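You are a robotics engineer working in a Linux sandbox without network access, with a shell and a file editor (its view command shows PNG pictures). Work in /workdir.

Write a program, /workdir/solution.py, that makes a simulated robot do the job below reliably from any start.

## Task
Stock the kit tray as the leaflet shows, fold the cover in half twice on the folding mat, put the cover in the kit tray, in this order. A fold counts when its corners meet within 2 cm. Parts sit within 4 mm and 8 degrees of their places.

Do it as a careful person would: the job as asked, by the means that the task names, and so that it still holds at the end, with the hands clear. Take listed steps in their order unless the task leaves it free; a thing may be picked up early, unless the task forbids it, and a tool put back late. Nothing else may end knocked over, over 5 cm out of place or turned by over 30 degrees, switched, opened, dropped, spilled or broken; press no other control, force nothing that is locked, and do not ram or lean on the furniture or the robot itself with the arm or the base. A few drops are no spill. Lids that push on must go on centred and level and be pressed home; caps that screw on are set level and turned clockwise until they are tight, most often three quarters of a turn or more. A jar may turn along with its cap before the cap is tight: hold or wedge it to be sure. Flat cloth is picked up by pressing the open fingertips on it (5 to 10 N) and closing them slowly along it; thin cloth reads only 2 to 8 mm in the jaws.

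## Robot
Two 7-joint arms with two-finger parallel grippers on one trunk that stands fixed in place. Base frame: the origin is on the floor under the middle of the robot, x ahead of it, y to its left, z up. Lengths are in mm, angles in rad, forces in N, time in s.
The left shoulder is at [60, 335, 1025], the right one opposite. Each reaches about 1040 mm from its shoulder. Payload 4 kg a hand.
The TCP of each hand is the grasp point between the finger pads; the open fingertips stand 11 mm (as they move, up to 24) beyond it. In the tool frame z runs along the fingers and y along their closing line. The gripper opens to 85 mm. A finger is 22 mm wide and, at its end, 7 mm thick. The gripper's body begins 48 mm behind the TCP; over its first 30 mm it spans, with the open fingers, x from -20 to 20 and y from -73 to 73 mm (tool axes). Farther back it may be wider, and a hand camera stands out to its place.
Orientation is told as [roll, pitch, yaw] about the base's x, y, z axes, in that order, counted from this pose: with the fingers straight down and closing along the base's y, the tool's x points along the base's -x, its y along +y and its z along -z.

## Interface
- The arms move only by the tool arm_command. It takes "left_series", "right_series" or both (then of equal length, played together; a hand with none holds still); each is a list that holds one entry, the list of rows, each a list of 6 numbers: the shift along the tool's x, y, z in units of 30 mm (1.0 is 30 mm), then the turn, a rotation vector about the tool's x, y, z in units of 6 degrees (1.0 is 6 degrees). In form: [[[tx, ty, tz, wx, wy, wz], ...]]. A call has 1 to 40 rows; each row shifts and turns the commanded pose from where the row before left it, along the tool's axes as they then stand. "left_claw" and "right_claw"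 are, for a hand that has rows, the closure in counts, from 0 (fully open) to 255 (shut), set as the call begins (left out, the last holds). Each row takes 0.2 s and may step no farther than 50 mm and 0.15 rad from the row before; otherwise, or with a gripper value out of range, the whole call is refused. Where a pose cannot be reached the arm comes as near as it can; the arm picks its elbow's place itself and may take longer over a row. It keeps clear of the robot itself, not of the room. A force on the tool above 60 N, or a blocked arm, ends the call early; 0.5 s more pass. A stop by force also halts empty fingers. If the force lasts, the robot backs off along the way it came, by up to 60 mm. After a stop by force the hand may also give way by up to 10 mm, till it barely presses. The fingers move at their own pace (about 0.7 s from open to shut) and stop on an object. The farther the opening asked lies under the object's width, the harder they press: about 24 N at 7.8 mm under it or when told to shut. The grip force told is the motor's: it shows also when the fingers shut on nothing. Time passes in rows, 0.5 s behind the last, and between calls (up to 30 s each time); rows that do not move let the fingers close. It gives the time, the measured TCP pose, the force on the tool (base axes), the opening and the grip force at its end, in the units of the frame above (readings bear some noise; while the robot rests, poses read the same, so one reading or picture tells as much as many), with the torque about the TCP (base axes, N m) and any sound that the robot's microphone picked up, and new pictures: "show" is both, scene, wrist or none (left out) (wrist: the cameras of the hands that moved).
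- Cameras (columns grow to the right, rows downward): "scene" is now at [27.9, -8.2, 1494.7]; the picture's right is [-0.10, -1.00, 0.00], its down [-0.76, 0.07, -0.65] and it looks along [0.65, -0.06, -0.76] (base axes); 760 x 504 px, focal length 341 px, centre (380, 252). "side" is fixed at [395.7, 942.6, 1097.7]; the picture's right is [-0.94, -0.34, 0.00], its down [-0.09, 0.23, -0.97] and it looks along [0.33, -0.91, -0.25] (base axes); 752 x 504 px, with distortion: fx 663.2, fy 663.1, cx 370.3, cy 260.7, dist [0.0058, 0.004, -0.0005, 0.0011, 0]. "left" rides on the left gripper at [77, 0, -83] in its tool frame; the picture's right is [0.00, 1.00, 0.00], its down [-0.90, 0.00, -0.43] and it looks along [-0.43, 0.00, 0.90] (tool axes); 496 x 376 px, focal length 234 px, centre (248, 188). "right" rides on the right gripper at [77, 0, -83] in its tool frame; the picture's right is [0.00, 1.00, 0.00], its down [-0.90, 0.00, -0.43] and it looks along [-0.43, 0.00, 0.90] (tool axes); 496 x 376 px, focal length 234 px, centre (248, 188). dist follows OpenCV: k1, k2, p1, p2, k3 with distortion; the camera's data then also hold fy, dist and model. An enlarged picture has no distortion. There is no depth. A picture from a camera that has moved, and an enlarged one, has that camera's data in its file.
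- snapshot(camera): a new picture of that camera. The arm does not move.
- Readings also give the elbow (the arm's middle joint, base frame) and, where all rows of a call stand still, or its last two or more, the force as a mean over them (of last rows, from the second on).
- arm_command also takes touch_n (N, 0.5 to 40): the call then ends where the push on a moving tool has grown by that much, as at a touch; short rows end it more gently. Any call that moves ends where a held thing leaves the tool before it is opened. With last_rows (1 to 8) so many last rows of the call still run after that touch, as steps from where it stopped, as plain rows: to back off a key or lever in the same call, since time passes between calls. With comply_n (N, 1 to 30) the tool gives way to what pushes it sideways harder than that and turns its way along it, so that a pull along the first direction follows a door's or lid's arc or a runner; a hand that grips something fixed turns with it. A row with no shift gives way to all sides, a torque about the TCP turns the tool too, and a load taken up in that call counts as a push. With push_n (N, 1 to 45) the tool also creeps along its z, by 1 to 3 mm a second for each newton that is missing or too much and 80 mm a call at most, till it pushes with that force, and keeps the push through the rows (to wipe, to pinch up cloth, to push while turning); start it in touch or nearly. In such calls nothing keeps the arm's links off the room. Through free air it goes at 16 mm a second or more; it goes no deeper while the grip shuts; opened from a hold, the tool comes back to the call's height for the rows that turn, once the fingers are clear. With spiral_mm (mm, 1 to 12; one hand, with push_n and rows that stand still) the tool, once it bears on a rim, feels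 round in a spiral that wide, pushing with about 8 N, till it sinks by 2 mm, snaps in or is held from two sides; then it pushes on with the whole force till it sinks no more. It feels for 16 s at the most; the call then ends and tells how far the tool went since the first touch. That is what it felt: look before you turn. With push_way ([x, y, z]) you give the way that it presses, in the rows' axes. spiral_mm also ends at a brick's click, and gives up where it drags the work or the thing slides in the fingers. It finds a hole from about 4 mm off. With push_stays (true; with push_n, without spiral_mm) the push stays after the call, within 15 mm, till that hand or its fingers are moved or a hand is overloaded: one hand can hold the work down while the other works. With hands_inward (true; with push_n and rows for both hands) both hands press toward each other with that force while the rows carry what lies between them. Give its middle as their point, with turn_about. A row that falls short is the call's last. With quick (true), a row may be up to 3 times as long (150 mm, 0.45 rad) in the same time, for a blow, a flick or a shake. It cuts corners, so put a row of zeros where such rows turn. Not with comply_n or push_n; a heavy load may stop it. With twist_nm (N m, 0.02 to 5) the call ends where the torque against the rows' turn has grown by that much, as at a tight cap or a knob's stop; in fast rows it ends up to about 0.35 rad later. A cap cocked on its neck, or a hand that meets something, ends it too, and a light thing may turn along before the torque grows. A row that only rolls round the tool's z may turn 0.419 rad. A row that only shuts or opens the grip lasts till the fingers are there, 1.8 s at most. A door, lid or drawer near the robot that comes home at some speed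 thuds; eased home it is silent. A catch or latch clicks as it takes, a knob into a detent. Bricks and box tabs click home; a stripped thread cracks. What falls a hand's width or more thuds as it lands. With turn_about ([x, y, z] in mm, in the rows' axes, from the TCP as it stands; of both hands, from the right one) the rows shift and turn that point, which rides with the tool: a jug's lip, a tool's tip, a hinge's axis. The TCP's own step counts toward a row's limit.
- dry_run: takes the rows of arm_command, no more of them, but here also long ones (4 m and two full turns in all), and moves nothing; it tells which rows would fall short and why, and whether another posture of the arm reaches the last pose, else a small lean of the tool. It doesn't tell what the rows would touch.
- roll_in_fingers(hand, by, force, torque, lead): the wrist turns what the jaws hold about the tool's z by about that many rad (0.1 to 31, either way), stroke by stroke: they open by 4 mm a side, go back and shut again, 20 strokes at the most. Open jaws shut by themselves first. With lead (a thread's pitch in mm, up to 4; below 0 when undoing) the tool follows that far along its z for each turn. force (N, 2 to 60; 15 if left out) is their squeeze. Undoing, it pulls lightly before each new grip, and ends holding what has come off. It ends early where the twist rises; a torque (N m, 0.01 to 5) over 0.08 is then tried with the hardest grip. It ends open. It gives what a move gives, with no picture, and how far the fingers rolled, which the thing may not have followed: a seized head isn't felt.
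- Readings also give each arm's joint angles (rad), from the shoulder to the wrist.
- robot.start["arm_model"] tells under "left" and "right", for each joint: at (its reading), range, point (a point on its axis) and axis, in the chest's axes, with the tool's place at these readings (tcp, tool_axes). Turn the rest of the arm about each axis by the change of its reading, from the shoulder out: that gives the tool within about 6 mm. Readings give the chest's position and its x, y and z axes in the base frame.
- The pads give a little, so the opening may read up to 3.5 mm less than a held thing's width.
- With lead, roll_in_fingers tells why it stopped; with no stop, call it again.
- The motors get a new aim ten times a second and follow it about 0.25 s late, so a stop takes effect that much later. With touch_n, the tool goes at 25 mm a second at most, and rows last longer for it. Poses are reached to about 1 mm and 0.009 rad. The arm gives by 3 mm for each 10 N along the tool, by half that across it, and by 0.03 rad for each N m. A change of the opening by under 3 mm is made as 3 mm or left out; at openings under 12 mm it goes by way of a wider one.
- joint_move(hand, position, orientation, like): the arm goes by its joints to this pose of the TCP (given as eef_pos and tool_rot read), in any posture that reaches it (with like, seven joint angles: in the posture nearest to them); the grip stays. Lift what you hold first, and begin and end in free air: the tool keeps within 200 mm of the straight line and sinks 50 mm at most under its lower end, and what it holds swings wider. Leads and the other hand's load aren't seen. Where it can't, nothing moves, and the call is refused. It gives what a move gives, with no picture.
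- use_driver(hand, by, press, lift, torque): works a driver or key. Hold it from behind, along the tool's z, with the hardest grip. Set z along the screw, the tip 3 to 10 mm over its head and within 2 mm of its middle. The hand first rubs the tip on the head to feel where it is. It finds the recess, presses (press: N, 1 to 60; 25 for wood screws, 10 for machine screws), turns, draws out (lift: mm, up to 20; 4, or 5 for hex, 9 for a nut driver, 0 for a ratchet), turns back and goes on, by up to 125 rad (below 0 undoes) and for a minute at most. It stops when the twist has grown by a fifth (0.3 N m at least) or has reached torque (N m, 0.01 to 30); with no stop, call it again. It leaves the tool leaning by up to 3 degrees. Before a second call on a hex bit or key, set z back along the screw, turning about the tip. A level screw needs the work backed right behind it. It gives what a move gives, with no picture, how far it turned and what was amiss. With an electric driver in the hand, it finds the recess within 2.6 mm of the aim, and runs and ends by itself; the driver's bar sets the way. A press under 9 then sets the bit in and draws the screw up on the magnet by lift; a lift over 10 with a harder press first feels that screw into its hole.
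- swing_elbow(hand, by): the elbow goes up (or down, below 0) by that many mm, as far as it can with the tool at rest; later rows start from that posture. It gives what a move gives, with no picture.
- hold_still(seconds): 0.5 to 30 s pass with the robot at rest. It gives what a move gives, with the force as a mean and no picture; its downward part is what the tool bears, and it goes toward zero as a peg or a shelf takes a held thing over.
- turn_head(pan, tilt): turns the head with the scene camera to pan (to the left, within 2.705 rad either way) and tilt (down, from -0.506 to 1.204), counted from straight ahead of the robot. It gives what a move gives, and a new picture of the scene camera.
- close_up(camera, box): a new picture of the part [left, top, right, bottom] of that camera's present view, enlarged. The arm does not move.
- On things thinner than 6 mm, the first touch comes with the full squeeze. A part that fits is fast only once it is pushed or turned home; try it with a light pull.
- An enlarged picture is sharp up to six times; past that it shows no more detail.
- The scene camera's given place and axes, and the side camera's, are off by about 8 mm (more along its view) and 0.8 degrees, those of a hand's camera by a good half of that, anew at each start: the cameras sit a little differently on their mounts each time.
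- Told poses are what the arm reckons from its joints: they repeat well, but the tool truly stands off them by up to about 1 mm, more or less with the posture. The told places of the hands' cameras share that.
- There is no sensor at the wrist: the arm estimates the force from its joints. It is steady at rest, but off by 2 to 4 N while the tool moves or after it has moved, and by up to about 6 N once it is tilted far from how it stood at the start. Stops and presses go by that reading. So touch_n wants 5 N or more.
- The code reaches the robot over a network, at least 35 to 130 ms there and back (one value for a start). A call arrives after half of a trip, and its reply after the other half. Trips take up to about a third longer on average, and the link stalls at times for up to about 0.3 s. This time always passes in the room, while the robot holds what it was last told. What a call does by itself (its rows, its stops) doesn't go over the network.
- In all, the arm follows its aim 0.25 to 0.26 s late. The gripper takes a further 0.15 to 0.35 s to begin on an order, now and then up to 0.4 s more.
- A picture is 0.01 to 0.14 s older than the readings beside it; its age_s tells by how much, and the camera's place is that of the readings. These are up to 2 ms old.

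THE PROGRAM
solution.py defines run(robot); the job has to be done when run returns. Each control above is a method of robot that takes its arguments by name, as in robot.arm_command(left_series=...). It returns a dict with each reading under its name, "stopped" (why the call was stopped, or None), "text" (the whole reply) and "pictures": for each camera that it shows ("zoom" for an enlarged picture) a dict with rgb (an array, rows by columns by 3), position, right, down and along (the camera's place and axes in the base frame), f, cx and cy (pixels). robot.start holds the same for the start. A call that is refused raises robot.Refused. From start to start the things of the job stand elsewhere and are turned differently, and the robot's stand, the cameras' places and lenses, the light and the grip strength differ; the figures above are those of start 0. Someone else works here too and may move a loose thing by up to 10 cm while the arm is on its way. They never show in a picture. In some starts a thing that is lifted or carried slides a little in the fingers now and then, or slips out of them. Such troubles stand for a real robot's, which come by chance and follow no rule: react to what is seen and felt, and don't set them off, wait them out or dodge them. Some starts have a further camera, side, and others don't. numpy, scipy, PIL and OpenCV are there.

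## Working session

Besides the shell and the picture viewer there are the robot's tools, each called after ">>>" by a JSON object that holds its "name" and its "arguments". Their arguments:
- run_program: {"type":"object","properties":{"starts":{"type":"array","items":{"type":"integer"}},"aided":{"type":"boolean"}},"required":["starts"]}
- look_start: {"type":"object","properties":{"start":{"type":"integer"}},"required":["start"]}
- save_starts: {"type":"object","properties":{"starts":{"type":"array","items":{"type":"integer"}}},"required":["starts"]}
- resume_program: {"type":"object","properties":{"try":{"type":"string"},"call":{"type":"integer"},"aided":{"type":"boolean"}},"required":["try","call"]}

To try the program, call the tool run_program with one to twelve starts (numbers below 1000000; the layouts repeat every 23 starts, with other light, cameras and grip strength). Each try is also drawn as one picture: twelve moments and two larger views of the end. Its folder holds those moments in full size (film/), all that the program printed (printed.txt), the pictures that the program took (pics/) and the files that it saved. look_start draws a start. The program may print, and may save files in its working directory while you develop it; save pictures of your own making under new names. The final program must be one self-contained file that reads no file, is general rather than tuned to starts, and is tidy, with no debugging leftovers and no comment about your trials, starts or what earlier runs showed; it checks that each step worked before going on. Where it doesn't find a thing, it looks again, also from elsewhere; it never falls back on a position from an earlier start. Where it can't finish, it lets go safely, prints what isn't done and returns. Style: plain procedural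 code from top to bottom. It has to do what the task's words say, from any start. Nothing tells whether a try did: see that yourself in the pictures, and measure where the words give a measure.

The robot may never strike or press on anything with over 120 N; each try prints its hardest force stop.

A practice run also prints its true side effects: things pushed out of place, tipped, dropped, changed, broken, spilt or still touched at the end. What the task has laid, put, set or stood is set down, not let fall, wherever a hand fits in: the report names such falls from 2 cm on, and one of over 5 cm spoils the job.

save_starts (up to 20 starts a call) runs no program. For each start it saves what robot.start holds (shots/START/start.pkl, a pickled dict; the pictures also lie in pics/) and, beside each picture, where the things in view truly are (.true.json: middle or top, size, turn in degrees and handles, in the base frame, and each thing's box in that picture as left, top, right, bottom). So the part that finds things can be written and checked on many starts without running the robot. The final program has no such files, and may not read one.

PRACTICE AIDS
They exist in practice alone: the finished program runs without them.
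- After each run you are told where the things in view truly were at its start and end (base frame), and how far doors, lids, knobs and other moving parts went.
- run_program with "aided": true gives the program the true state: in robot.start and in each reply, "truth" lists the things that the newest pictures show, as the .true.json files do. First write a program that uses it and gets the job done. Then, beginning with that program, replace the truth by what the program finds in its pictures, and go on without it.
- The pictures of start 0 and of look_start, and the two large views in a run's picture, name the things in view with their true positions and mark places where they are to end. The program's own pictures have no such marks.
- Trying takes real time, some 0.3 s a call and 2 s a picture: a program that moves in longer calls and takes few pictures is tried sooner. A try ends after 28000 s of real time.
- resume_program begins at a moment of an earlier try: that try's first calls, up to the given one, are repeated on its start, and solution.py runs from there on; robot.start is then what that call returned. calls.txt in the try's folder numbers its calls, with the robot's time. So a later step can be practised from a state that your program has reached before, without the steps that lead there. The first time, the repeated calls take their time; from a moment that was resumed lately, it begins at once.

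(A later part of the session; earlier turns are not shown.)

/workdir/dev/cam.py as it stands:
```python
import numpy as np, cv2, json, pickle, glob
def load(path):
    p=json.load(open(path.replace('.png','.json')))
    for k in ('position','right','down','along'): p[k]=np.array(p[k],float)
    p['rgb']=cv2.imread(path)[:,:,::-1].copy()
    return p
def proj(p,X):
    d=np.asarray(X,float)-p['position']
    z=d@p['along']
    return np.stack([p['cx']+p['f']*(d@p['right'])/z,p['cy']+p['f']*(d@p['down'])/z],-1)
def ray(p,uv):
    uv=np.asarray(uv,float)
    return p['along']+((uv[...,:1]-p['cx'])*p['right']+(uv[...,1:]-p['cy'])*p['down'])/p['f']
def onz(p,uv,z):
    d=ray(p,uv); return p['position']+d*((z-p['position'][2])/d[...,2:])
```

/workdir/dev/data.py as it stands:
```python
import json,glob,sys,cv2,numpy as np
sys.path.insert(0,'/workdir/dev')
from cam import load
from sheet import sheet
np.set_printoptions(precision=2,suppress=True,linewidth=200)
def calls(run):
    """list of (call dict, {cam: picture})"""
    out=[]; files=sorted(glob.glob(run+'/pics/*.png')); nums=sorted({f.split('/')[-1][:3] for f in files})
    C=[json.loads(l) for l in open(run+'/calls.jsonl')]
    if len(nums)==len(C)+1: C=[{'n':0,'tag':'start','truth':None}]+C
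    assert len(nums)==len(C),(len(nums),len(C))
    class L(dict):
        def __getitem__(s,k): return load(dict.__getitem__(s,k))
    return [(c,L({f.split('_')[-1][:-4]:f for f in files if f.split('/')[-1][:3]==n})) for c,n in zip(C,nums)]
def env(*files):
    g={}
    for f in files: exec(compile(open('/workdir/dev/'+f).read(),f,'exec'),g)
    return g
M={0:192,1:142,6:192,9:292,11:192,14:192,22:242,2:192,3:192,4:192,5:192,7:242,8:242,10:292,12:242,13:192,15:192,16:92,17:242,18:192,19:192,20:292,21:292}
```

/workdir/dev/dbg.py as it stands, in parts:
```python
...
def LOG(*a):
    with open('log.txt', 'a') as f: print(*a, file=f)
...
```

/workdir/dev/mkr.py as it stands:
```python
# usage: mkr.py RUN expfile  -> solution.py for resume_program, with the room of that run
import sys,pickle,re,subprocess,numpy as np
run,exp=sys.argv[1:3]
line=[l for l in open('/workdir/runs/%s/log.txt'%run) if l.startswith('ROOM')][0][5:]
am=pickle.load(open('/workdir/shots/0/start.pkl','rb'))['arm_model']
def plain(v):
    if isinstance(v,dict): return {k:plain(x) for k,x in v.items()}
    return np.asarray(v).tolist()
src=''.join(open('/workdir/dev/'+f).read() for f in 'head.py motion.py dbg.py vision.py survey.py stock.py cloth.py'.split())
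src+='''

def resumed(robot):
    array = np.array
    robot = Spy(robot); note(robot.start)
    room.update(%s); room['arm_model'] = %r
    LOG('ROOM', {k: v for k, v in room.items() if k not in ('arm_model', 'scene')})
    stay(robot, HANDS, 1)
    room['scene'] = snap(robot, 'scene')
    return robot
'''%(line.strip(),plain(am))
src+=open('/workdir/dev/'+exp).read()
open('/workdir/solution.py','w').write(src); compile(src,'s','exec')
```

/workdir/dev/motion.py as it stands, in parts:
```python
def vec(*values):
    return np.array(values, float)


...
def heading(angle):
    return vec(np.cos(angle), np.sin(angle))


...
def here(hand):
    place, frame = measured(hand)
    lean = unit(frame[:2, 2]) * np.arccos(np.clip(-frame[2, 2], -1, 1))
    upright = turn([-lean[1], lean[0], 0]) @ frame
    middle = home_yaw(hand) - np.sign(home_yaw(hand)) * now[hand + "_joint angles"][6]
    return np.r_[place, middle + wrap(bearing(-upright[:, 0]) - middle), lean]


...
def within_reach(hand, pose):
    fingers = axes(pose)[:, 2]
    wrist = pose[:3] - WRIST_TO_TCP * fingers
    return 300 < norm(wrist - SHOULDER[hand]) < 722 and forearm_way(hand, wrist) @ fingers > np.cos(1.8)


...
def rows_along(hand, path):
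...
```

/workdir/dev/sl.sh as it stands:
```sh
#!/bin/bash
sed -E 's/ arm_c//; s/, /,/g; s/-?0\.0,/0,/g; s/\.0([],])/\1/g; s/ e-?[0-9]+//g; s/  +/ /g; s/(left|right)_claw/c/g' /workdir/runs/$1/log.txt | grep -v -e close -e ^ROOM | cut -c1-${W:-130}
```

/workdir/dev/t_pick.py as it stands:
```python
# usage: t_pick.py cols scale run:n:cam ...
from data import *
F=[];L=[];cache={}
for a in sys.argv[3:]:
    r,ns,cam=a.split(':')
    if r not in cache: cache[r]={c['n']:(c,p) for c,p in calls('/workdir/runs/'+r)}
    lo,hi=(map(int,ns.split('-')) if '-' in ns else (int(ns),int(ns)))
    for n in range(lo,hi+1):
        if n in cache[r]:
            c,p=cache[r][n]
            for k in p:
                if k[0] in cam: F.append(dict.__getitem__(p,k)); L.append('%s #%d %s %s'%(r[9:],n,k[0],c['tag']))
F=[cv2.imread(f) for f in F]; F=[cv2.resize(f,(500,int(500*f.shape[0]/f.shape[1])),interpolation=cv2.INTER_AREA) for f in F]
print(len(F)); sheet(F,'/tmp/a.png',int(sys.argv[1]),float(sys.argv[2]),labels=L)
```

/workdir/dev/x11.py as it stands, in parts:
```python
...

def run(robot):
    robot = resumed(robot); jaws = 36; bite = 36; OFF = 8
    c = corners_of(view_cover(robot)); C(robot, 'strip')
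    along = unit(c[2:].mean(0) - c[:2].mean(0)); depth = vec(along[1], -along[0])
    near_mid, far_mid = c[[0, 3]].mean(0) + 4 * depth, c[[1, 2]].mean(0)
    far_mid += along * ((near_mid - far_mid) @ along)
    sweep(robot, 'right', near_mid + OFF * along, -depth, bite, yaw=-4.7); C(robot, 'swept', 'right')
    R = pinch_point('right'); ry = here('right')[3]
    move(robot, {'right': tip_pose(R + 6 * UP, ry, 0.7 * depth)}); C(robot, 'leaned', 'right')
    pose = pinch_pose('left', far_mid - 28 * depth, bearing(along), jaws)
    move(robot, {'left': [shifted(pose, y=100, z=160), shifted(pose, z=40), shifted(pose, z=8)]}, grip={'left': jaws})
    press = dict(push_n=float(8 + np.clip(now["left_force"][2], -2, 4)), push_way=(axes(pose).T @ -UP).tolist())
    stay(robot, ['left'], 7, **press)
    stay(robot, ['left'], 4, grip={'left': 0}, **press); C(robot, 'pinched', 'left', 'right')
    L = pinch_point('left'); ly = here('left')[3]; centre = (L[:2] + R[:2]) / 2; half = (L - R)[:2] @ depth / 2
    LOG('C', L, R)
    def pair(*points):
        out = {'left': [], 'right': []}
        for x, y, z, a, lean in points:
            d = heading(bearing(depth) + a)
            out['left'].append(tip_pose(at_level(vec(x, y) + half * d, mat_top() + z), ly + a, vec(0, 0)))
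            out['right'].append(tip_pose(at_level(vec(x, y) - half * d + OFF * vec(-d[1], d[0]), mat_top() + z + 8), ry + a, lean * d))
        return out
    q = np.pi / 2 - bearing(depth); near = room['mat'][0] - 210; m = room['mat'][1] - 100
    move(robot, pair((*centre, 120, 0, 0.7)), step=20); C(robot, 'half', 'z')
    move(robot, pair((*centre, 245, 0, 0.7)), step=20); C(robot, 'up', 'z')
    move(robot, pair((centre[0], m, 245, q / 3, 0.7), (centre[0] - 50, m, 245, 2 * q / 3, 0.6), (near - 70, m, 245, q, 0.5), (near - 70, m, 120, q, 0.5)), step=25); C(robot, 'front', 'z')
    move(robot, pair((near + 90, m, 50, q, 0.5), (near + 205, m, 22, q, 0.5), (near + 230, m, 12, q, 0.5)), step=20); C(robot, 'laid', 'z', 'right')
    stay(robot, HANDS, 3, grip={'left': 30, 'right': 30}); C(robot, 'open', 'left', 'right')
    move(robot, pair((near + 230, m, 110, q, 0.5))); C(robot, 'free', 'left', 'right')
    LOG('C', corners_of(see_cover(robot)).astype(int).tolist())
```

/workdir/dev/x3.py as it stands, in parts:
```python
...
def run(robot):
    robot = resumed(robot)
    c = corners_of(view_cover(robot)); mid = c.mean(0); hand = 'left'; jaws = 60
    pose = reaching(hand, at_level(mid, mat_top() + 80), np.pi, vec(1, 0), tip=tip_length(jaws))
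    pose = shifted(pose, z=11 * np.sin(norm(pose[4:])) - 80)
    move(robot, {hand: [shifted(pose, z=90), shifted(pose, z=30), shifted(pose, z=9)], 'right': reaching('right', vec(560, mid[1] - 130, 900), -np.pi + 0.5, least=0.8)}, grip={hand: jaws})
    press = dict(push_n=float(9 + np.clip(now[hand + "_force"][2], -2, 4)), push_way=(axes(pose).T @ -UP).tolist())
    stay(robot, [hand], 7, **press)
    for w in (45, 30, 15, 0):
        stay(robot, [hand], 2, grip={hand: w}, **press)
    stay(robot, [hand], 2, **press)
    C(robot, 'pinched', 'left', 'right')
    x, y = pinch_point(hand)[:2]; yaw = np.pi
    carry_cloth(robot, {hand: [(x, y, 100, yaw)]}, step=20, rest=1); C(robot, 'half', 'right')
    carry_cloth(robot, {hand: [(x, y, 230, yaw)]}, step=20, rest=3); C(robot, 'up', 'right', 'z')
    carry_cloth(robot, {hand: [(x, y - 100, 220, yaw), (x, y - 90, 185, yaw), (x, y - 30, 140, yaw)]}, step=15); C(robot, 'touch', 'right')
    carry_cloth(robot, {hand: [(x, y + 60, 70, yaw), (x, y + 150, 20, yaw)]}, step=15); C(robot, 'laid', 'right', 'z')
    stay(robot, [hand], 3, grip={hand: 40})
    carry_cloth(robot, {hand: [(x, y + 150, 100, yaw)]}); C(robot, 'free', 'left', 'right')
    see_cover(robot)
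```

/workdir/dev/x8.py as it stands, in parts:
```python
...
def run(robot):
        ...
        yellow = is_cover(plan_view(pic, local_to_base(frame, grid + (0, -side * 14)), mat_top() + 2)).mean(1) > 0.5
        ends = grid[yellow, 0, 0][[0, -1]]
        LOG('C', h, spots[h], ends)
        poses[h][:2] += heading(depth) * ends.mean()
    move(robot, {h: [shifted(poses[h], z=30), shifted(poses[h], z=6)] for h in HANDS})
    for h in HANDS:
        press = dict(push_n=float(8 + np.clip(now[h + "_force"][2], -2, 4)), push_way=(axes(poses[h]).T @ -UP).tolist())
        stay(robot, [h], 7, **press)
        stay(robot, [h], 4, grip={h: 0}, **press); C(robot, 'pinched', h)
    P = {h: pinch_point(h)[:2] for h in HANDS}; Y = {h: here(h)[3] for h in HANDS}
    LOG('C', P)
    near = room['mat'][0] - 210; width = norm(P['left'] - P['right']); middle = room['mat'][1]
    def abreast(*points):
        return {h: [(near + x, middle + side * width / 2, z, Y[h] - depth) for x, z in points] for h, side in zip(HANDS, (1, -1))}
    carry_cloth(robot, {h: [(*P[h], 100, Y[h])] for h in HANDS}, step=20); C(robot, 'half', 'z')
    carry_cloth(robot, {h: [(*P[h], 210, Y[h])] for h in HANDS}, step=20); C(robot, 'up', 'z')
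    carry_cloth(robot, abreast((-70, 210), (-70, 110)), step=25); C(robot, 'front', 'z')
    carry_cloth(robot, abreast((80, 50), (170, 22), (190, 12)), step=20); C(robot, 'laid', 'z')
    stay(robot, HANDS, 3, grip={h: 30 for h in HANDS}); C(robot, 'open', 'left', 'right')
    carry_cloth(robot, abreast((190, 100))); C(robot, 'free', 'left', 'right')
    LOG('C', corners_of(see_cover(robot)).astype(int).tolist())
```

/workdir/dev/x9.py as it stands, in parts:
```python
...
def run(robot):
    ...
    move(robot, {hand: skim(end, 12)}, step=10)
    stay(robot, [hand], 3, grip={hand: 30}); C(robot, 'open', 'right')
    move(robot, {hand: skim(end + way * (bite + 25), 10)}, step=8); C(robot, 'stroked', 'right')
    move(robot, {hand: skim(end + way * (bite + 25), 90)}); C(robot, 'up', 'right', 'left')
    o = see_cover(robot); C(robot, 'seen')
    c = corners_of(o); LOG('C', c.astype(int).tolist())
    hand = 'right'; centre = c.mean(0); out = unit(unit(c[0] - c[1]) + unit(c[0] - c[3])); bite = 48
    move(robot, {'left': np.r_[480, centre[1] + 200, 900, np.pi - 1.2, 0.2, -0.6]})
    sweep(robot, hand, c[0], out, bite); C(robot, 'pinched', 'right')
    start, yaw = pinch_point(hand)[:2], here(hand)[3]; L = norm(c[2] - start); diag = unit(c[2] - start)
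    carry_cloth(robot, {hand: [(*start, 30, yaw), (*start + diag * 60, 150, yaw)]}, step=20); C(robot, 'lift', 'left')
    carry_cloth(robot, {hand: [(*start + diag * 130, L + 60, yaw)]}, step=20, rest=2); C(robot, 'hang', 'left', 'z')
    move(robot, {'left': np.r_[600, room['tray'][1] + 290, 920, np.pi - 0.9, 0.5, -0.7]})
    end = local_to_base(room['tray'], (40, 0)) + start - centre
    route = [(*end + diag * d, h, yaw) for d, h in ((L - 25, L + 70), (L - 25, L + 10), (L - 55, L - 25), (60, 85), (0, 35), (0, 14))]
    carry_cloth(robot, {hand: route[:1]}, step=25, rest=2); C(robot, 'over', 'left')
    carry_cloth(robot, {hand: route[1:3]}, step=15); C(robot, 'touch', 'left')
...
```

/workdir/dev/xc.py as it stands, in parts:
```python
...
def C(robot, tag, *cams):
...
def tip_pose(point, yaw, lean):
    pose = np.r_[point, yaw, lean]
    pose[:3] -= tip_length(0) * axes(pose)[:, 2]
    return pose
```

View /tmp/a.png

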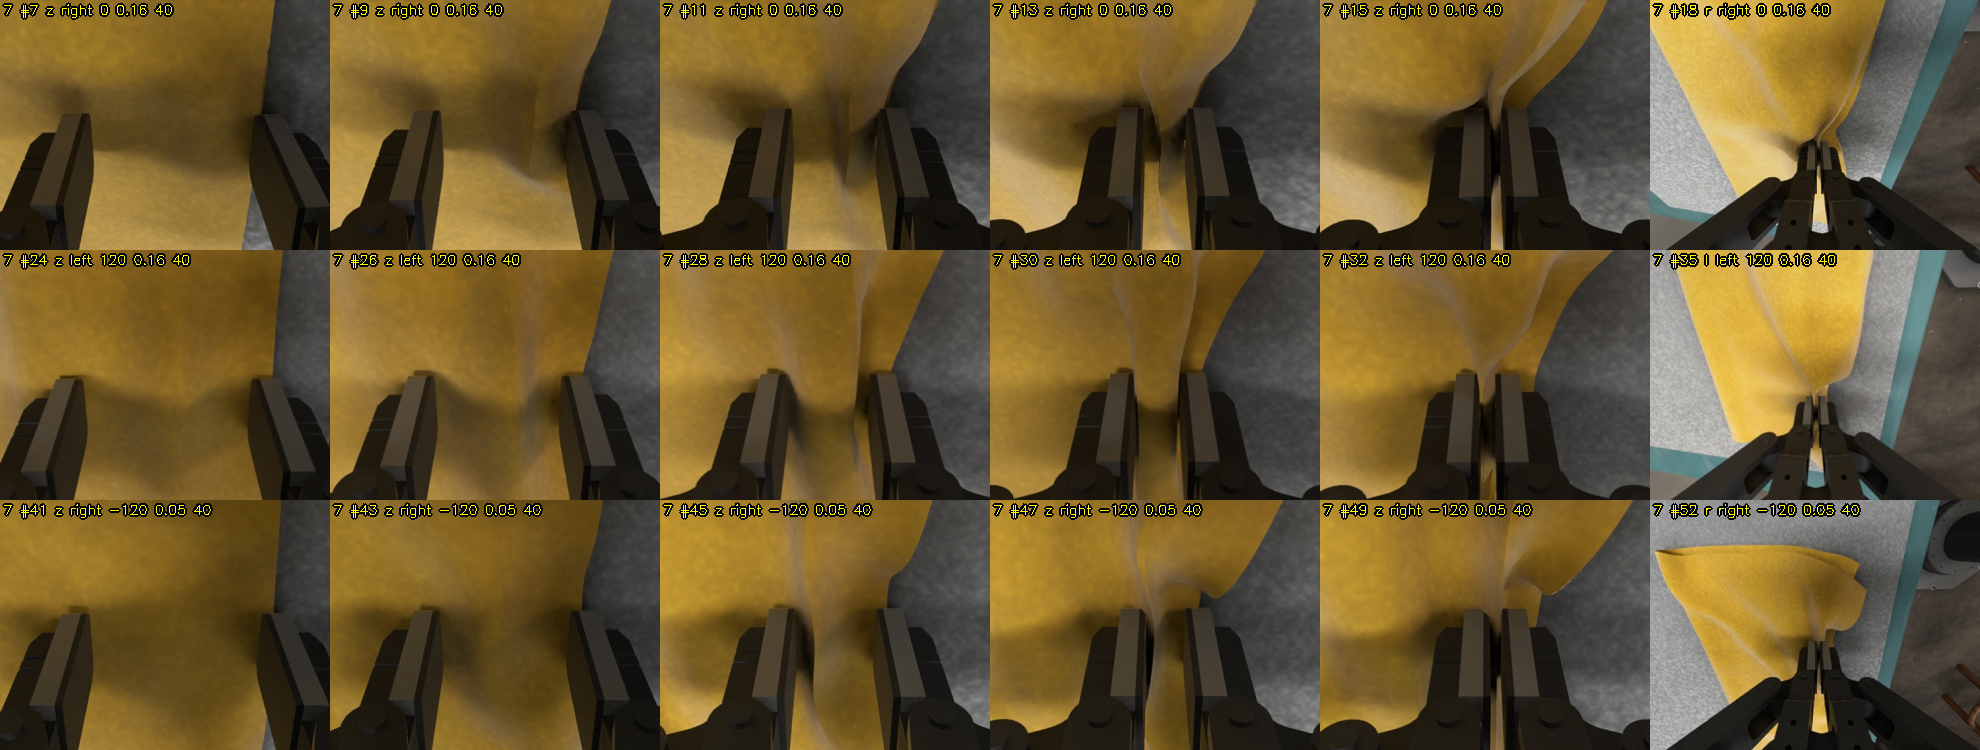

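```bash
cd /workdir; ls runs/023_start7/pics/*right.png runs/023_start7/pics/*left.png; python - <<'E'
import cv2,glob,numpy as np
f=sorted(glob.glob('runs/023_start7/pics/*right.png')+glob.glob('runs/023_start7/pics/*left.png'))[-3:]
cv2.imwrite('/tmp/a.png',np.hstack([cv2.resize(cv2.imread(x)[60:376,150:400],None,fx=2,fy=2,interpolation=cv2.INTER_CUBIC) for x in f]))
E
```

```text
runs/023_start7/pics/155_right.png
runs/023_start7/pics/174_left.png
runs/023_start7/pics/193_right.png
```

View /tmp/a.png

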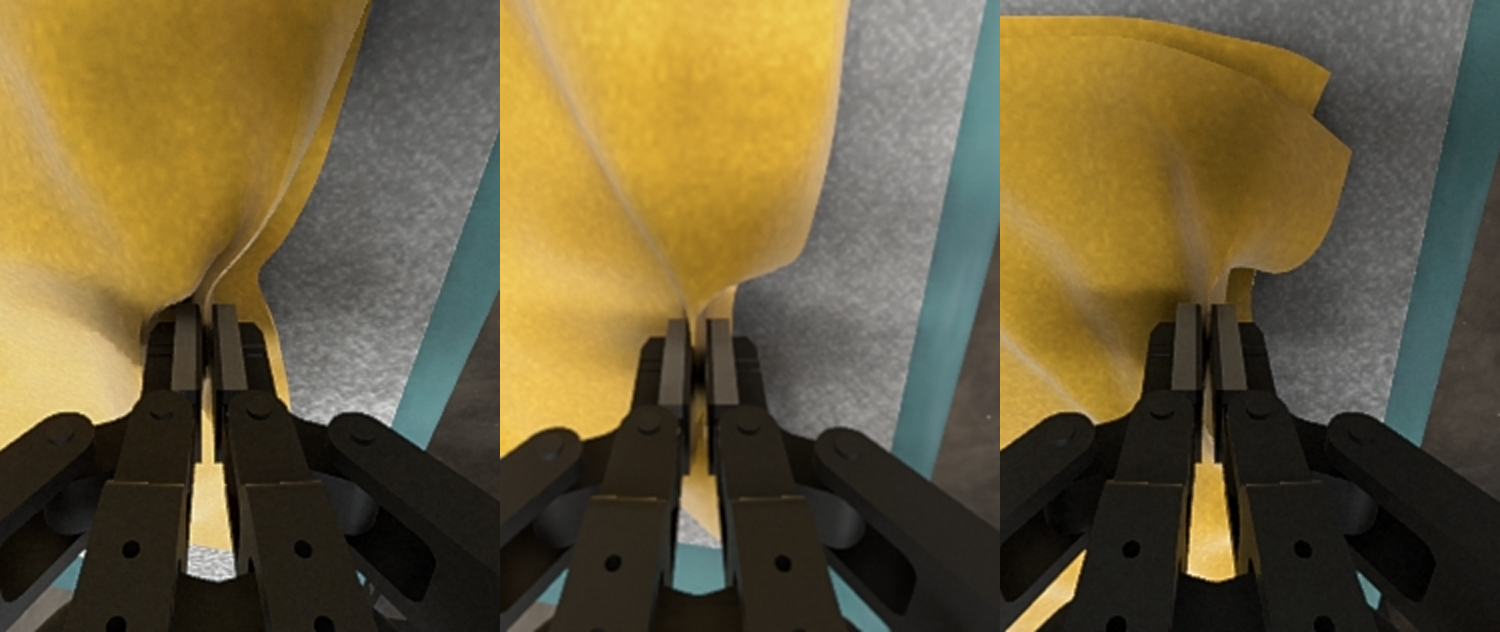

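```bash
cd /workdir; python - <<'E'
t=open('dev/x11.py').read(); t=t[t.index('def run(robot)'):]
t=t.replace("bite = 36; OFF = 8","bite = 46; OFF = 0").replace("bite, yaw=-4.7)","bite, yaw=-4.7, tilt=0.14, steps=5)")
t=t.replace("C(robot, 'half', 'z')","C(robot, 'half', 'right')").replace("C(robot, 'up', 'z')","C(robot, 'up')").replace("C(robot, 'leaned', 'right')","C(robot, 'leaned')").replace("'pinched', 'left', 'right'","'pinched', 'right'").replace("'laid', 'z', 'right'","'laid', 'right'").replace("'open', 'left', 'right'","'open'")
open('dev/x11.py','w').write(open('dev/xc.py').read()+'\n'+t)
E
python dev/mkr.py 011_start7 x11.py
```

```text
(no output)
```

>>> {"name": "resume_program", "arguments": {"try": "019_start7", "call": 108, "aided": true}}

```text
start 7: the program ran to its end; ended at 220 s after 34 calls; force stops 0; side effects: none; picture: runs/024_start7/film.png
truly, at the start (base frame, mm): thread spool middle [624.0, -535.0, 773.0], turned 140.0 degrees; webbing coil middle [547.0, -82.0, 752.0], turned 168.0 degrees; piping reel middle [730.0, -52.0, 752.0], turned 36.0 degrees; webbing coil middle [549.0, -569.0, 752.0], turned 12.0 degrees; piping reel middle [559.0, -190.0, 752.0], turned 18.0 degrees; tack box middle [526.0, -433.0, 762.0], turned -82.0 degrees; cover middle [698.0, 254.0, 765.0], its own corners [[785.0, 289.0, 743.0], [751.0, 159.0, 743.0], [726.0, 219.0, 788.0], [634.0, 323.0, 743.0]], 21% lying open; kit tray top [818.0, -298.0, 744.0], turned -90.0 degrees
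truly, at the end (base frame, mm): thread spool middle [624.0, -535.0, 773.0], turned 140.0 degrees; webbing coil middle [547.0, -82.0, 752.0], turned 168.0 degrees; piping reel middle [730.0, -52.0, 752.0], turned 36.0 degrees; webbing coil middle [549.0, -569.0, 752.0], turned 12.0 degrees; piping reel middle [559.0, -190.0, 752.0], turned 18.0 degrees; tack box middle [526.0, -433.0, 762.0], turned -82.0 degrees; cover middle [633.0, 166.0, 747.0], its own corners [[480.0, 239.0, 740.0], [482.0, 202.0, 741.0], [567.0, 26.0, 743.0], [586.0, 29.0, 743.0]], 34% lying open; folding mat top [718.0, 242.0, 742.0], turned -90.0 degrees; kit tray top [818.0, -298.0, 744.0], turned -90.0 degrees; kit tray middle [778.0, -298.0, 765.0], turned -90.0 degrees
```

```bash
cd /workdir; W=170 dev/sl.sh 024_start7 | grep -v cover | grep -E '^(==|C| !)'; cd dev; python t_pick.py 4 0.8 024_start7:5-80:lrz
```

```text
C strip 36.5 35.9 [[541,28,743],[539,444,743],[536,443,744],[540,29,744]] [1,3,414,415,415,416]
C swept 36.5 2.9 [[537,34,744],[537,437,743],[535,434,744],[533,43,744]] [3,9,391,394,400,403]
C leaned 36.5 2.5 [[537,35,744],[537,435,743],[534,431,744],[533,43,744]] [5,8,388,392,396,400]
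C pinched 2.1 2.5 [[543,36,744],[546,434,743],[545,430,744],[541,43,744]] [4,7,387,391,394,398]
C [680.47 233.65 744.24] [581.6 245.11 746. ]
C half 2.1 2.5 [[556,83,744],[556,394,743],[533,361,743],[542,106,743]] [26,40,255,278,288,311]
C up 2.1 2.5 [[685,197,743],[666,287,743],[532,245,829],[550,259,818]] [25,91,140,164,166,181]
C front 2.1 2.5 [[451,248,602],[445,201,601],[429,38,701],[419,56,694]] [21,47,174,191,215,233]
C laid 2.1 2.5 [[481,239,740],[482,202,741],[567,26,743],[587,29,743]] [20,37,195,202,229,235]
C open 30.0 30.4 [[480,239,740],[482,202,741],[567,26,743],[586,29,743]] [19,37,195,201,230,235]
C free 30.0 30.4 [[480,239,740],[482,202,741],[567,26,743],[586,29,743]] [19,37,195,201,230,235]
C [[597,30],[769,64],[761,216],[420,331]]
11
```

View /tmp/a.png

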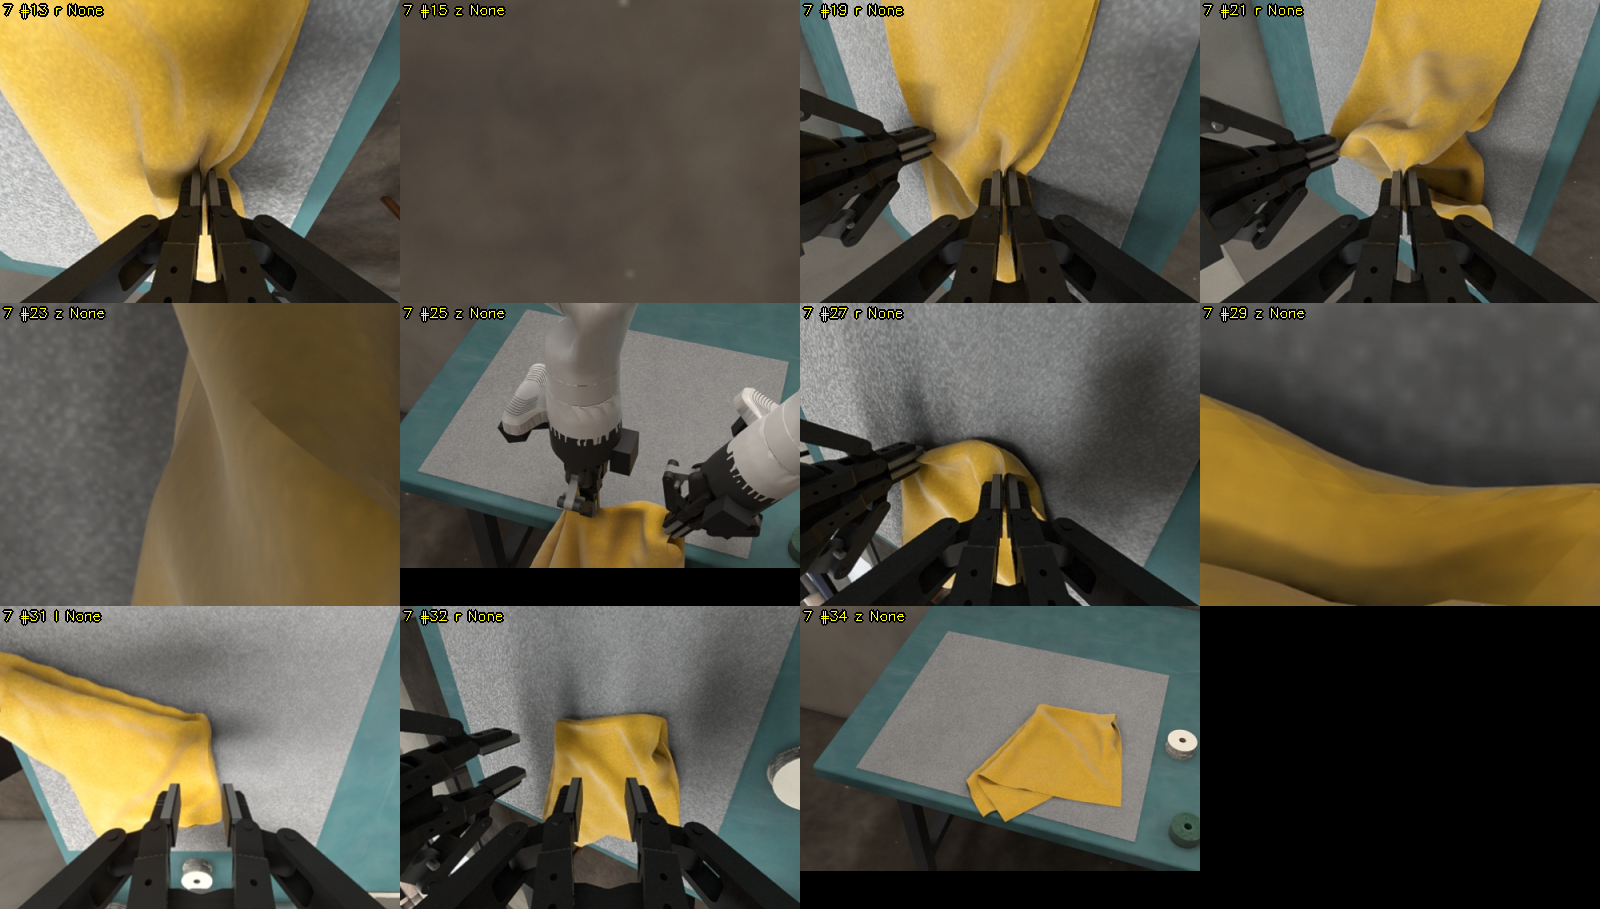

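```bash
cd /workdir
cat dev/stock.py; cat dev/t_mock.py
```

```text
def hand_points(pose, width):
    """Points on the outside of the fingers, the wrist and the hand camera."""
    tip, half = tip_length(width), width / 2
    knuckle = np.clip(half + 35, 64, 73)
    points = [(x, half + y, z) for z in np.arange(tip, tip - 38, -6) for x in (-11, 0, 11) for y in (0, 4, 7.5)]
    points += [(x, half + 13.5, z) for z in np.arange(tip - 6, tip - 38, -6) for x in (-8, 0, 8)]
    points += [(a * x, y, z) for z in (tip - 39, -35, -48, -78) for a in (-1, 0, 1)
               for x, y in ((20, half + 2), (20, half + 18), (14, min(knuckle, half + 34 - z - 25)))]
    points += [(x, -y, z) for x, y, z in points]
    points += [(*radius * heading(angle), z) for z, radius in ((-80, 38), (-115, 40), (-150, 47), (-200, 47), (-310, 52))
               for angle in np.arange(0, 6.2, 0.4)]
    points += [(x, y, z) for x in (60, 80, 98) for y in (-16, 0, 16) for z in (-60, -105)]
    return pose[:3] + np.array(points) @ axes(pose).T


def gap_to(points, kind, frame, foot=0.0):
    width, height, _ = PARTS[kind]
    if kind == "box":
        beside = outside(frame, vec(width, BOX_LENGTH), points)
    else:
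        beside = np.linalg.norm(points[:, :2] - frame[:2], axis=1) - width / 2
    return np.maximum(beside, points[:, 2] - room["table"] - foot - height).min()


def clearance(pose, width, others):
    """The least gap between the hand and the wall, the table, the tray, its kit and the other parts."""
    points = hand_points(pose, width)
    beside = (np.abs(base_to_local(room["tray"], points)[:, None] - TRAY_BLOCKS[:, :2]) - TRAY_BLOCKS[:, 2:4]).max(-1)
    gaps = [np.maximum(beside, points[:, 2:] - room["table"] - TRAY_BLOCKS[:, 4]).min(),
            points[:, 1].min() - room["wall"], points[:, 2].min() - room["table"] + 3]
    gaps += [gap_to(points, kind, place_in_tray(y), TRAY_FLOOR + foot) for kind, y, foot in room["stocked"]]
    return min(gaps + [gap_to(points, *part) for part in others])


def place_in_tray(y):
    return np.r_[local_to_base(room["tray"], (PEG_ROW, y)), room["tray"][2] + np.pi / 2]


def grasp_pose(kind, place, foot, yaw, lean, width):
    """The pose whose fingertips hold a part that stands on this level."""
    height = PARTS[kind][2] + tip_length(width) * np.cos(lean) + 5 * abs(lean)
    return np.r_[place[:2], foot + height, yaw, -lean * heading(yaw)]


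def plan_grasp(kind, frame, others, near):
    """Yaw, lean, width across the jaws and opening of the best grasp: clear, upright and near the given yaw."""
    if kind == "box":
        ways = [(wrap(frame[2], np.pi / 2) - quarter * np.pi / 2) for quarter in range(5)]
        ways = [(yaw, BOX_LENGTH if abs(np.cos(yaw - frame[2])) > 0.5 else PARTS[kind][0]) for yaw in ways]
    else:
        ways = [(yaw, PARTS[kind][0]) for yaw in -np.pi / 12 * np.arange(2, 21)]
    best = (np.inf, None)
    for lean in (0, 0.1, -0.1, 0.2, -0.2, 0.3, 0.45, 0.6):
        for (yaw, width), spare in ((way, spare) for way in ways if -5.4 < way[0] < -0.1 for spare in (18, 10)):
            cost = 25 * abs(lean) + abs(yaw - near) - 0.2 * spare + 12 * (width == BOX_LENGTH)
            pose, jaws = grasp_pose(kind, frame, room["table"], yaw, lean, width), min(width + spare, 85)
            if cost < best[0] and within_reach("right", shifted(pose, z=70)):
                cost += 2 * max(7 - clearance(pose, jaws, others), 0)
                best = min(best, (cost, (yaw, lean, width, jaws)), key=lambda entry: entry[0])
    return best[1]


def placing_yaw(kind, y, foot, lean):
    width, floor = PARTS[kind][0], room["table"] + TRAY_FLOOR + foot
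    yaws = room["tray"][2] - (vec(np.pi) if kind == "box" else np.arange(0.6, 5.3, 0.05))
    return max(yaws, key=lambda yaw: min(clearance(grasp_pose(kind, place_in_tray(y), floor, yaw, lean, width), width + 7,
                                                   room["parts"]), 5) - 0.4 * abs(yaw + 2.3))


def check_tray(robot, yaw):
    """Measure the tray with the hand turned as it will be when placing, so that the camera's error cancels."""
    pose = over_tray(*(vec(-50, 0) + 50 * heading(yaw)), 160, yaw, 0.3)
    if not move(robot, {"right": pose}, rest=2, grip={"right": 85}):
        return False
    tray = fit_rim([snap(robot, "right")], room["tray"], TRAY_SIZE, room["table"] + TRAY_RIM, True)
    LOG('tray', room["tray"], tray)
    if tray is not None:
        room["tray"] = tray
    return tray is not None


def spot_part(picture, kind, frame, radius):
    """The part's frame if the picture shows it within this distance of where it is expected."""
    level = room["table"] + PARTS[kind][1]
    if kind == "box":
        found = find_box([picture], level)
    else:
        grid = lattice(frame[:2] - 50, frame[:2] + 50, 2.0)
        scores = round_scores(picture, kind, grid, level) * (np.linalg.norm(grid - frame[:2], axis=-1) < radius)
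        hole = hole_in(picture, at_level(grid[peak(scores)], level)) if scores.max() > 0.25 else None
        found = None if hole is None else np.r_[hole[0][:2], 0]
    return found if found is not None and norm(found[:2] - frame[:2]) < radius else None


def rise(robot, height):
    """Go straight up, and only then back from the wall and from the limit of the arm's reach."""
    pose = here("right")
    top = shifted(pose, z=max(room["table"] + height - pose[2], 0))
    top = shifted(top, x=0 if within_reach("right", top) else -25, y=max(0, room["wall"] + 100 - pose[1]))
    return move(robot, {"right": [shifted(pose, z=min(70, top[2] - pose[2])), top]})


def approach(robot, pose, jaws):
    """Bring the open hand to 70 mm over a grasp; it turns only where it is well clear of the wall."""
    high = shifted(pose, y=max(0, room["wall"] + 150 - pose[1]), z=110)
    return move(robot, {"right": [shifted(high, x=0 if within_reach("right", high) else -25), shifted(pose, z=70)]},
                rest=2, grip={"right": jaws})


def close_on(robot, pose, width, jaws):
    move(robot, {"right": pose}, step=10, touch_n=8)
    if now["stopped"]:
        return False
    stay(robot, ["right"], 4, grip={"right": 0})
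    if abs(opening("right") - width) < 6:
        return True
    stay(robot, ["right"], 3, grip={"right": jaws})
    return False


def pick_part(robot, part, yaw, lean, width, jaws):
    """Grip a part that stands on the table, looking twice on the way down in case it has been moved."""
    kind, frame = part
    top = room["table"] + PARTS[kind][1]
    if not approach(robot, grasp_pose(kind, frame, room["table"], yaw, lean, width), jaws):
        return False
    for radius in (10, 5):
        found = spot_part(snap(robot, "right"), kind, frame, radius)
        LOG('spot', found)
        if found is None:
            return False
        yaw += wrap(found[2] - frame[2], np.pi)
        frame, pose = found, grasp_pose(kind, found, room["table"], yaw, lean, width)
        if radius == 10:
            move(robot, {"right": shifted(pose, z=top + 10 + tip_length(jaws) - pose[2])}, rest=2)
    if not close_on(robot, pose, width, jaws):
        return False
    room["parts"] = [other for other in room["parts"] if other is not part]
    place, tool = measured("right")
    room["held"] = dict(kind=kind, width=width, lean=lean, top=tool.T @ (at_level(frame, top) - place), hole=None,
                        axes=tool.T @ turn(UP * (here("right")[3] + np.pi / 2 * (width != BOX_LENGTH))))
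    check_hold(robot)
    return True


def check_hold(robot):
    """Measure where the held part's top is in the tool's axes; False if the part is gone or askew."""
    held = room["held"]
    if abs(opening("right") - held["width"]) > 6:
        return False
    place, tool = measured("right")
    top, lie, picture = place + tool @ held["top"], tool @ held["axes"], snap(robot, "right")
    if held["kind"] == "box":
        outline = red_outline(picture)
        if outline is None:
            return False
        fit = least_squares(lambda s: box_misses(picture, outline, top + tool @ s[:3], turn(tool[:, 1] * s[3]) @ lie),
                            np.zeros(4), loss="soft_l1", x_scale=[1, 1, 1, 0.03])
        LOG('hold box', held["top"], fit.x, np.percentile(np.abs(fit.fun), 80))
        held["top"] = held["top"] + fit.x[:3]
        return abs(fit.x[3]) < 0.12
    picture = zoom_on(robot, "right", picture, top + lattice((-22, -22), (23, 23), 44) @ lie[:, :2].T)
    hole = hole_in(picture, top, 12, lie)
    if hole is None:
        LOG('hold none')
        return False
    held["hole"] = held["hole"] or hole[1:]
    scale, squeeze = held["hole"][0] / hole[1], hole[2] / hole[1] * held["hole"][0] / held["hole"][1]
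    LOG('hold', held["top"], 'level', tool.T @ (hole[0] - place), 'scale %.3f squeeze %.3f' % (scale, squeeze), np.array(hole[1:]))
    if norm(hole[0] - top) > 1 or abs(scale - 1) > 0.02:
        top = picture["position"] + (hole[0] - picture["position"]) * scale
    else:
        top = hole[0]
    held["top"] = tool.T @ (top - place)
    return abs(squeeze - 1) < 0.1


def holding_at(place, foot, yaw):
    """The pose that puts the held part's foot on this level over the place."""
    held = room["held"]
    pose = np.r_[place[:2], foot + PARTS[held["kind"]][1], yaw, -held["lean"] * heading(yaw)]
    pose[:3] -= axes(pose) @ held["top"]
    return pose


def carry_to(robot, place, yaw):
    """Carry the held part over the place, no higher than it takes to clear what stands on the way."""
    start, turned = here("right"), here("right")[3]
    way = np.linspace(start[:2], place[:2], 20)
    things = [(frame, PARTS[kind][1]) for kind, frame in room["parts"]]
    things += [(place_in_tray(y), TRAY_FLOOR + foot + PARTS[kind][1]) for kind, y, foot in room["stocked"]]
    tops = [top for frame, top in things if np.linalg.norm(way - frame[:2], axis=1).min() < 80]
    foot = room["table"] + max(tops + [PEG_TOP]) + 9
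    origin = start[:3] + axes(start) @ room["held"]["top"]
    route = [holding_at(origin, foot, turned), holding_at(place, foot, yaw)]
    if start[1] < room["wall"] + 130:
        route.insert(1, holding_at(vec(origin[0], room["wall"] + 130), foot, turned))
    return move(robot, {"right": route}, step=28, rest=1)


def let_go(robot):
    stay(robot, ["right"], 3, grip={"right": min(opening("right") + 6.5, 85)})
    room["held"] = None
    rise(robot, 140)


def set_down(robot):
    """Stand the held part on a free spot beside the tray."""
    def merit(spot, yaw):
        pose = holding_at(spot, room["table"], yaw)
        space = min([norm(spot - frame[:2]) for _, frame in room["parts"]] + [110])
        return (space / 5 + min(clearance(pose, room["held"]["width"] + 8, room["parts"]), 12) * 2 - abs(yaw - here("right")[3])
                - norm(spot - here("right")[:2]) / 60 - 100 * (not within_reach("right", shifted(pose, z=70))))

    spots = local_to_base(room["tray"], [(-225, y) for y in range(-160, 240, 30)] + [(x, 215) for x in (-160, -120)])
    spot, yaw = max(((spot, yaw) for spot in spots for yaw in -np.pi / 4 * np.arange(1, 7)), key=lambda option: merit(*option))
    if carry_to(robot, spot, yaw) and move(robot, {"right": holding_at(spot, room["table"] + 25, yaw)}):
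        move(robot, {"right": holding_at(spot, room["table"] - 8, yaw)}, step=4, touch_n=6)
    let_go(robot)


def seat_part(robot, y, foot, yaw):
    """Carry the held part to its place in the tray and slide it home. True if it got there."""
    place, floor = place_in_tray(y), room["table"] + TRAY_FLOOR + foot
    entry = room["table"] + (TRAY_RIM if room["held"]["kind"] == "box" else PEG_TOP)
    if not (carry_to(robot, place, yaw) and check_hold(robot)):
        return False
    picture, level = snap(robot, "right"), room["table"] + TRAY_RIM
    marks = rim_points(picture, room["tray"], TRAY_SIZE, level, 12, True)
    LOG('rim', len(marks), np.median(rim_misses(picture, marks, room["tray"], TRAY_SIZE, level)) if len(marks) else None)
    seat = holding_at(place, floor, yaw)
    if not move(robot, {"right": holding_at(place, entry + 4, yaw)}, step=20, rest=1):
        return False
    move(robot, {"right": shifted(seat, z=-6)}, step=5, touch_n=7)
    if here("right")[2] > seat[2] + 5:
        stay(robot, ["right"], 3, push_n=10, spiral_mm=5, push_way=(axes(seat).T @ -UP).tolist())
    LOG('seated', here("right") - seat)
    return here("right")[2] < seat[2] + 5


def stock_part(robot, kind, y, foot):
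    near = placing_yaw(kind, y, foot, 0)
    plans = [(part, plan_grasp(*part, [other for other in room["parts"] if other is not part], near))
             for part in room["parts"] if part[0] == kind]
    plans = sorted(((part, plan) for part, plan in plans if plan is not None), key=lambda entry: abs(entry[1][1]))
    if not plans:
        return False
    part, plan = plans[0]
    LOG('plan', part, np.array(plan))
    if not (check_tray(robot, placing_yaw(kind, y, foot, plan[1])) and pick_part(robot, part, *plan)):
        return False
    return plan[2] != BOX_LENGTH and seat_part(robot, y, foot, placing_yaw(kind, y, foot, plan[1]))


def stock_tray(robot):
    for kind, y, foot in KIT:
        for attempt in range(4):
            TAG(kind, y, foot, attempt)
            if stock_part(robot, kind, y, foot):
                let_go(robot)
                room["stocked"].append((kind, y, foot))
                break
            stay(robot, ["right"], 2)
            if room["held"] and opening("right") > 15:
                set_down(robot)
            room["held"] = None
            rise(robot, 150)
            look_again(robot, 300 - 50 * (attempt % 2))
        else:
            raise RuntimeError("the %s could not be put into the tray" % kind)


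def begin(robot):
    note(robot.start)
    room.update(arm_model=robot.start["arm_model"], wall=-560.0, stocked=[], held=None,
                error={camera: np.zeros(6) for camera in CAMERAS}, gain={camera: np.ones(3) for camera in CAMERAS})
# kinematic mock: checks that the cloth routines run and stay in reach
from data import *
from cam import load
import pickle
g=env('head.py','motion.py','vision.py','survey.py','stock.py','cloth.py'); room=g['room']; now=g['now']
from scipy.spatial.transform import Rotation
g.update(LOG=print,TAG=print,SHOW=lambda *a:None)
P={'left':np.array([430,600,1000,np.pi,0,0.]),'right':np.array([430,-300,1000,-np.pi,0,0.])}; W={'left':36,'right':36}
g['here']=lambda h:P[h].copy(); g['measured']=lambda h:(P[h][:3].copy(),g['axes'](P[h])); g['opening']=lambda h:W[h]
def move(robot,goals,grip=None,**k):
    for h,p in goals.items():
        p=np.atleast_2d(p)
        for q in p:
            if not g['within_reach'](h,q): print('UNREACH',h,q)
        P[h]=p[-1].astype(float) if 'touch_n' not in k else P[h]+np.r_[0,20 if h=='left' else -20,0,0,0,0]
        if V: print('   ',h,p.round(1).tolist())
    for h,w in (grip or {}).items(): W[h]=max(w,2)
    return True
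def stay(robot,hs,n,grip=None,**k):
    for h,w in (grip or {}).items(): W[h]=max(w,2)
g.update(move=move,stay=stay,zoom_on=lambda *a:None); V=0
g.update(STROKE=36,FOLD2=(32,21,.6),STOW=(60,36),snap=lambda *a:None,edge_near=lambda p,q,o:q); now.update(left_force=[0,0,0],right_force=[0,0,0])
for m in (92,192,292):
    room.update(table=740.,mat=np.array([718,m,0.]),scene=None,tray=np.array([778,m-540,0.]))
    def out(s,n):
        f='/workdir/runs/006_start%d/pics/%03d_zoom.png'%(s,n); pic=load(f); pic['rgb']=np.float32(pic['rgb'])
        return g['cover_outline'](pic,np.array([460,-100]),np.array([1000,510]))+(0,m-192)
    g['view_cover']=lambda r:out(0,16)
    print(m,g['trail_out'](None,out(0,6)),g['lay_out'](None,False))
    print(g['take_edge'](None,out(0,30),[np.array([555,m-150]),np.array([550,m+290])]),g['lay_out'](None,True)); g['give_up_hold'](None)
    print(g['lies_flat'](out(0,30)))
    V=m==292 and len(sys.argv)>1
    Q=lambda x0,x1,y0,y1:np.array([[x0,m+y0],[x1,m+y0],[x1,m+y1],[x0,m+y1]],float)
    print(g['first_fold'](None,Q(522,866,-236,176)),g['second_fold'](None,Q(680,850,-236,176)),g['stow_cover'](None,Q(680,850,-245,-40)))
    print(g['first_fold'](None,Q(512,924,-237,107)),g['second_fold'](None,Q(700,906,-237,107)),g['stow_cover'](None,Q(700,906,-245,-75)))
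```

View /workdir/runs/024_start7/film.png

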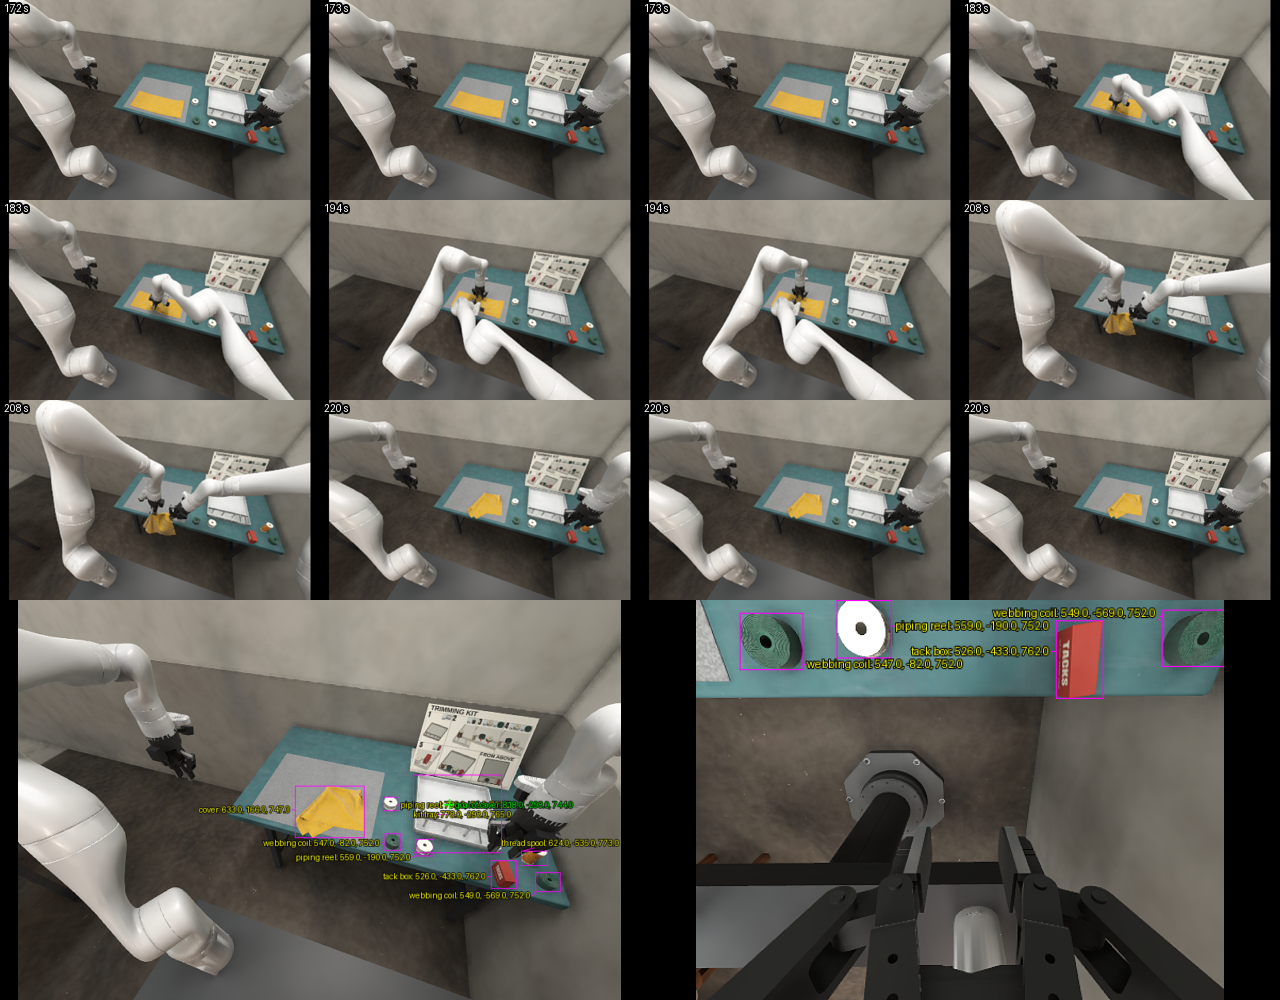

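```bash
cd /workdir; head -42 dev/x8.py | tail -8; python - <<'E'
t=open('dev/x8.py').read(); t=t[t.index('def run(robot)'):]
t=t.replace("abreast((80, 50), (170, 22), (190, 12))","abreast((20, 60), (90, 24), (110, 12))").replace("abreast((190, 100))","abreast((110, 100))")
for a in ("; C(robot, 'half', 'z')","; C(robot, 'up', 'z')","; C(robot, 'front', 'z')","; C(robot, 'open', 'left', 'right')"): t=t.replace(a,'')
t=t.replace("'pinched', h","'pinched'").replace("'laid', 'z'","'laid'").replace("'free', 'left', 'right'","'free'")
t+='''    for yaw in (-1.57, -4.71):
        for lean, phi, y in ((1.0, 0, 240), (1.2, 0, 240), (1.4, 0, 240), (1.2, 0.3, 240), (1.2, 0, 90), (1.2, 0, -100), (1.2, 0, 290)):
            goal = tip_pose(vec(486, y, 745), yaw + phi, lean * heading(phi))
            r = robot.dry_run(right_series=[rows_along('right', np.linspace(here('right'), goal, 30)[1:])])
            LOG('C', yaw, lean, phi, y, within_reach('right', goal), r['text'][:300])
'''
open('dev/x13.py','w').write(open('dev/xc.py').read()+'\n'+t)
E
python dev/mkr.py 011_start7 x13.py
```

```text
    across = unit(c[2:].mean(0) - c[:2].mean(0)); depth = bearing(c[1:3].mean(0) - c[[0, 3]].mean(0))
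    spots = dict(left=c[2:].mean(0) - 22 * across, right=c[:2].mean(0) + 22 * across)
    poses = {h: pinch_pose(h, spots[h], depth, jaws) for h in HANDS}
    move(robot, {h: shifted(poses[h], z=160) for h in HANDS}, rest=2, grip={h: jaws for h in HANDS})
    for h in HANDS:
        pic = snap(robot, h); side = 1 if h == 'left' else -1
        frame = np.r_[spots[h], depth]
        grid = lattice((-230, -12), (230.1, 12.1), 0.5)
```

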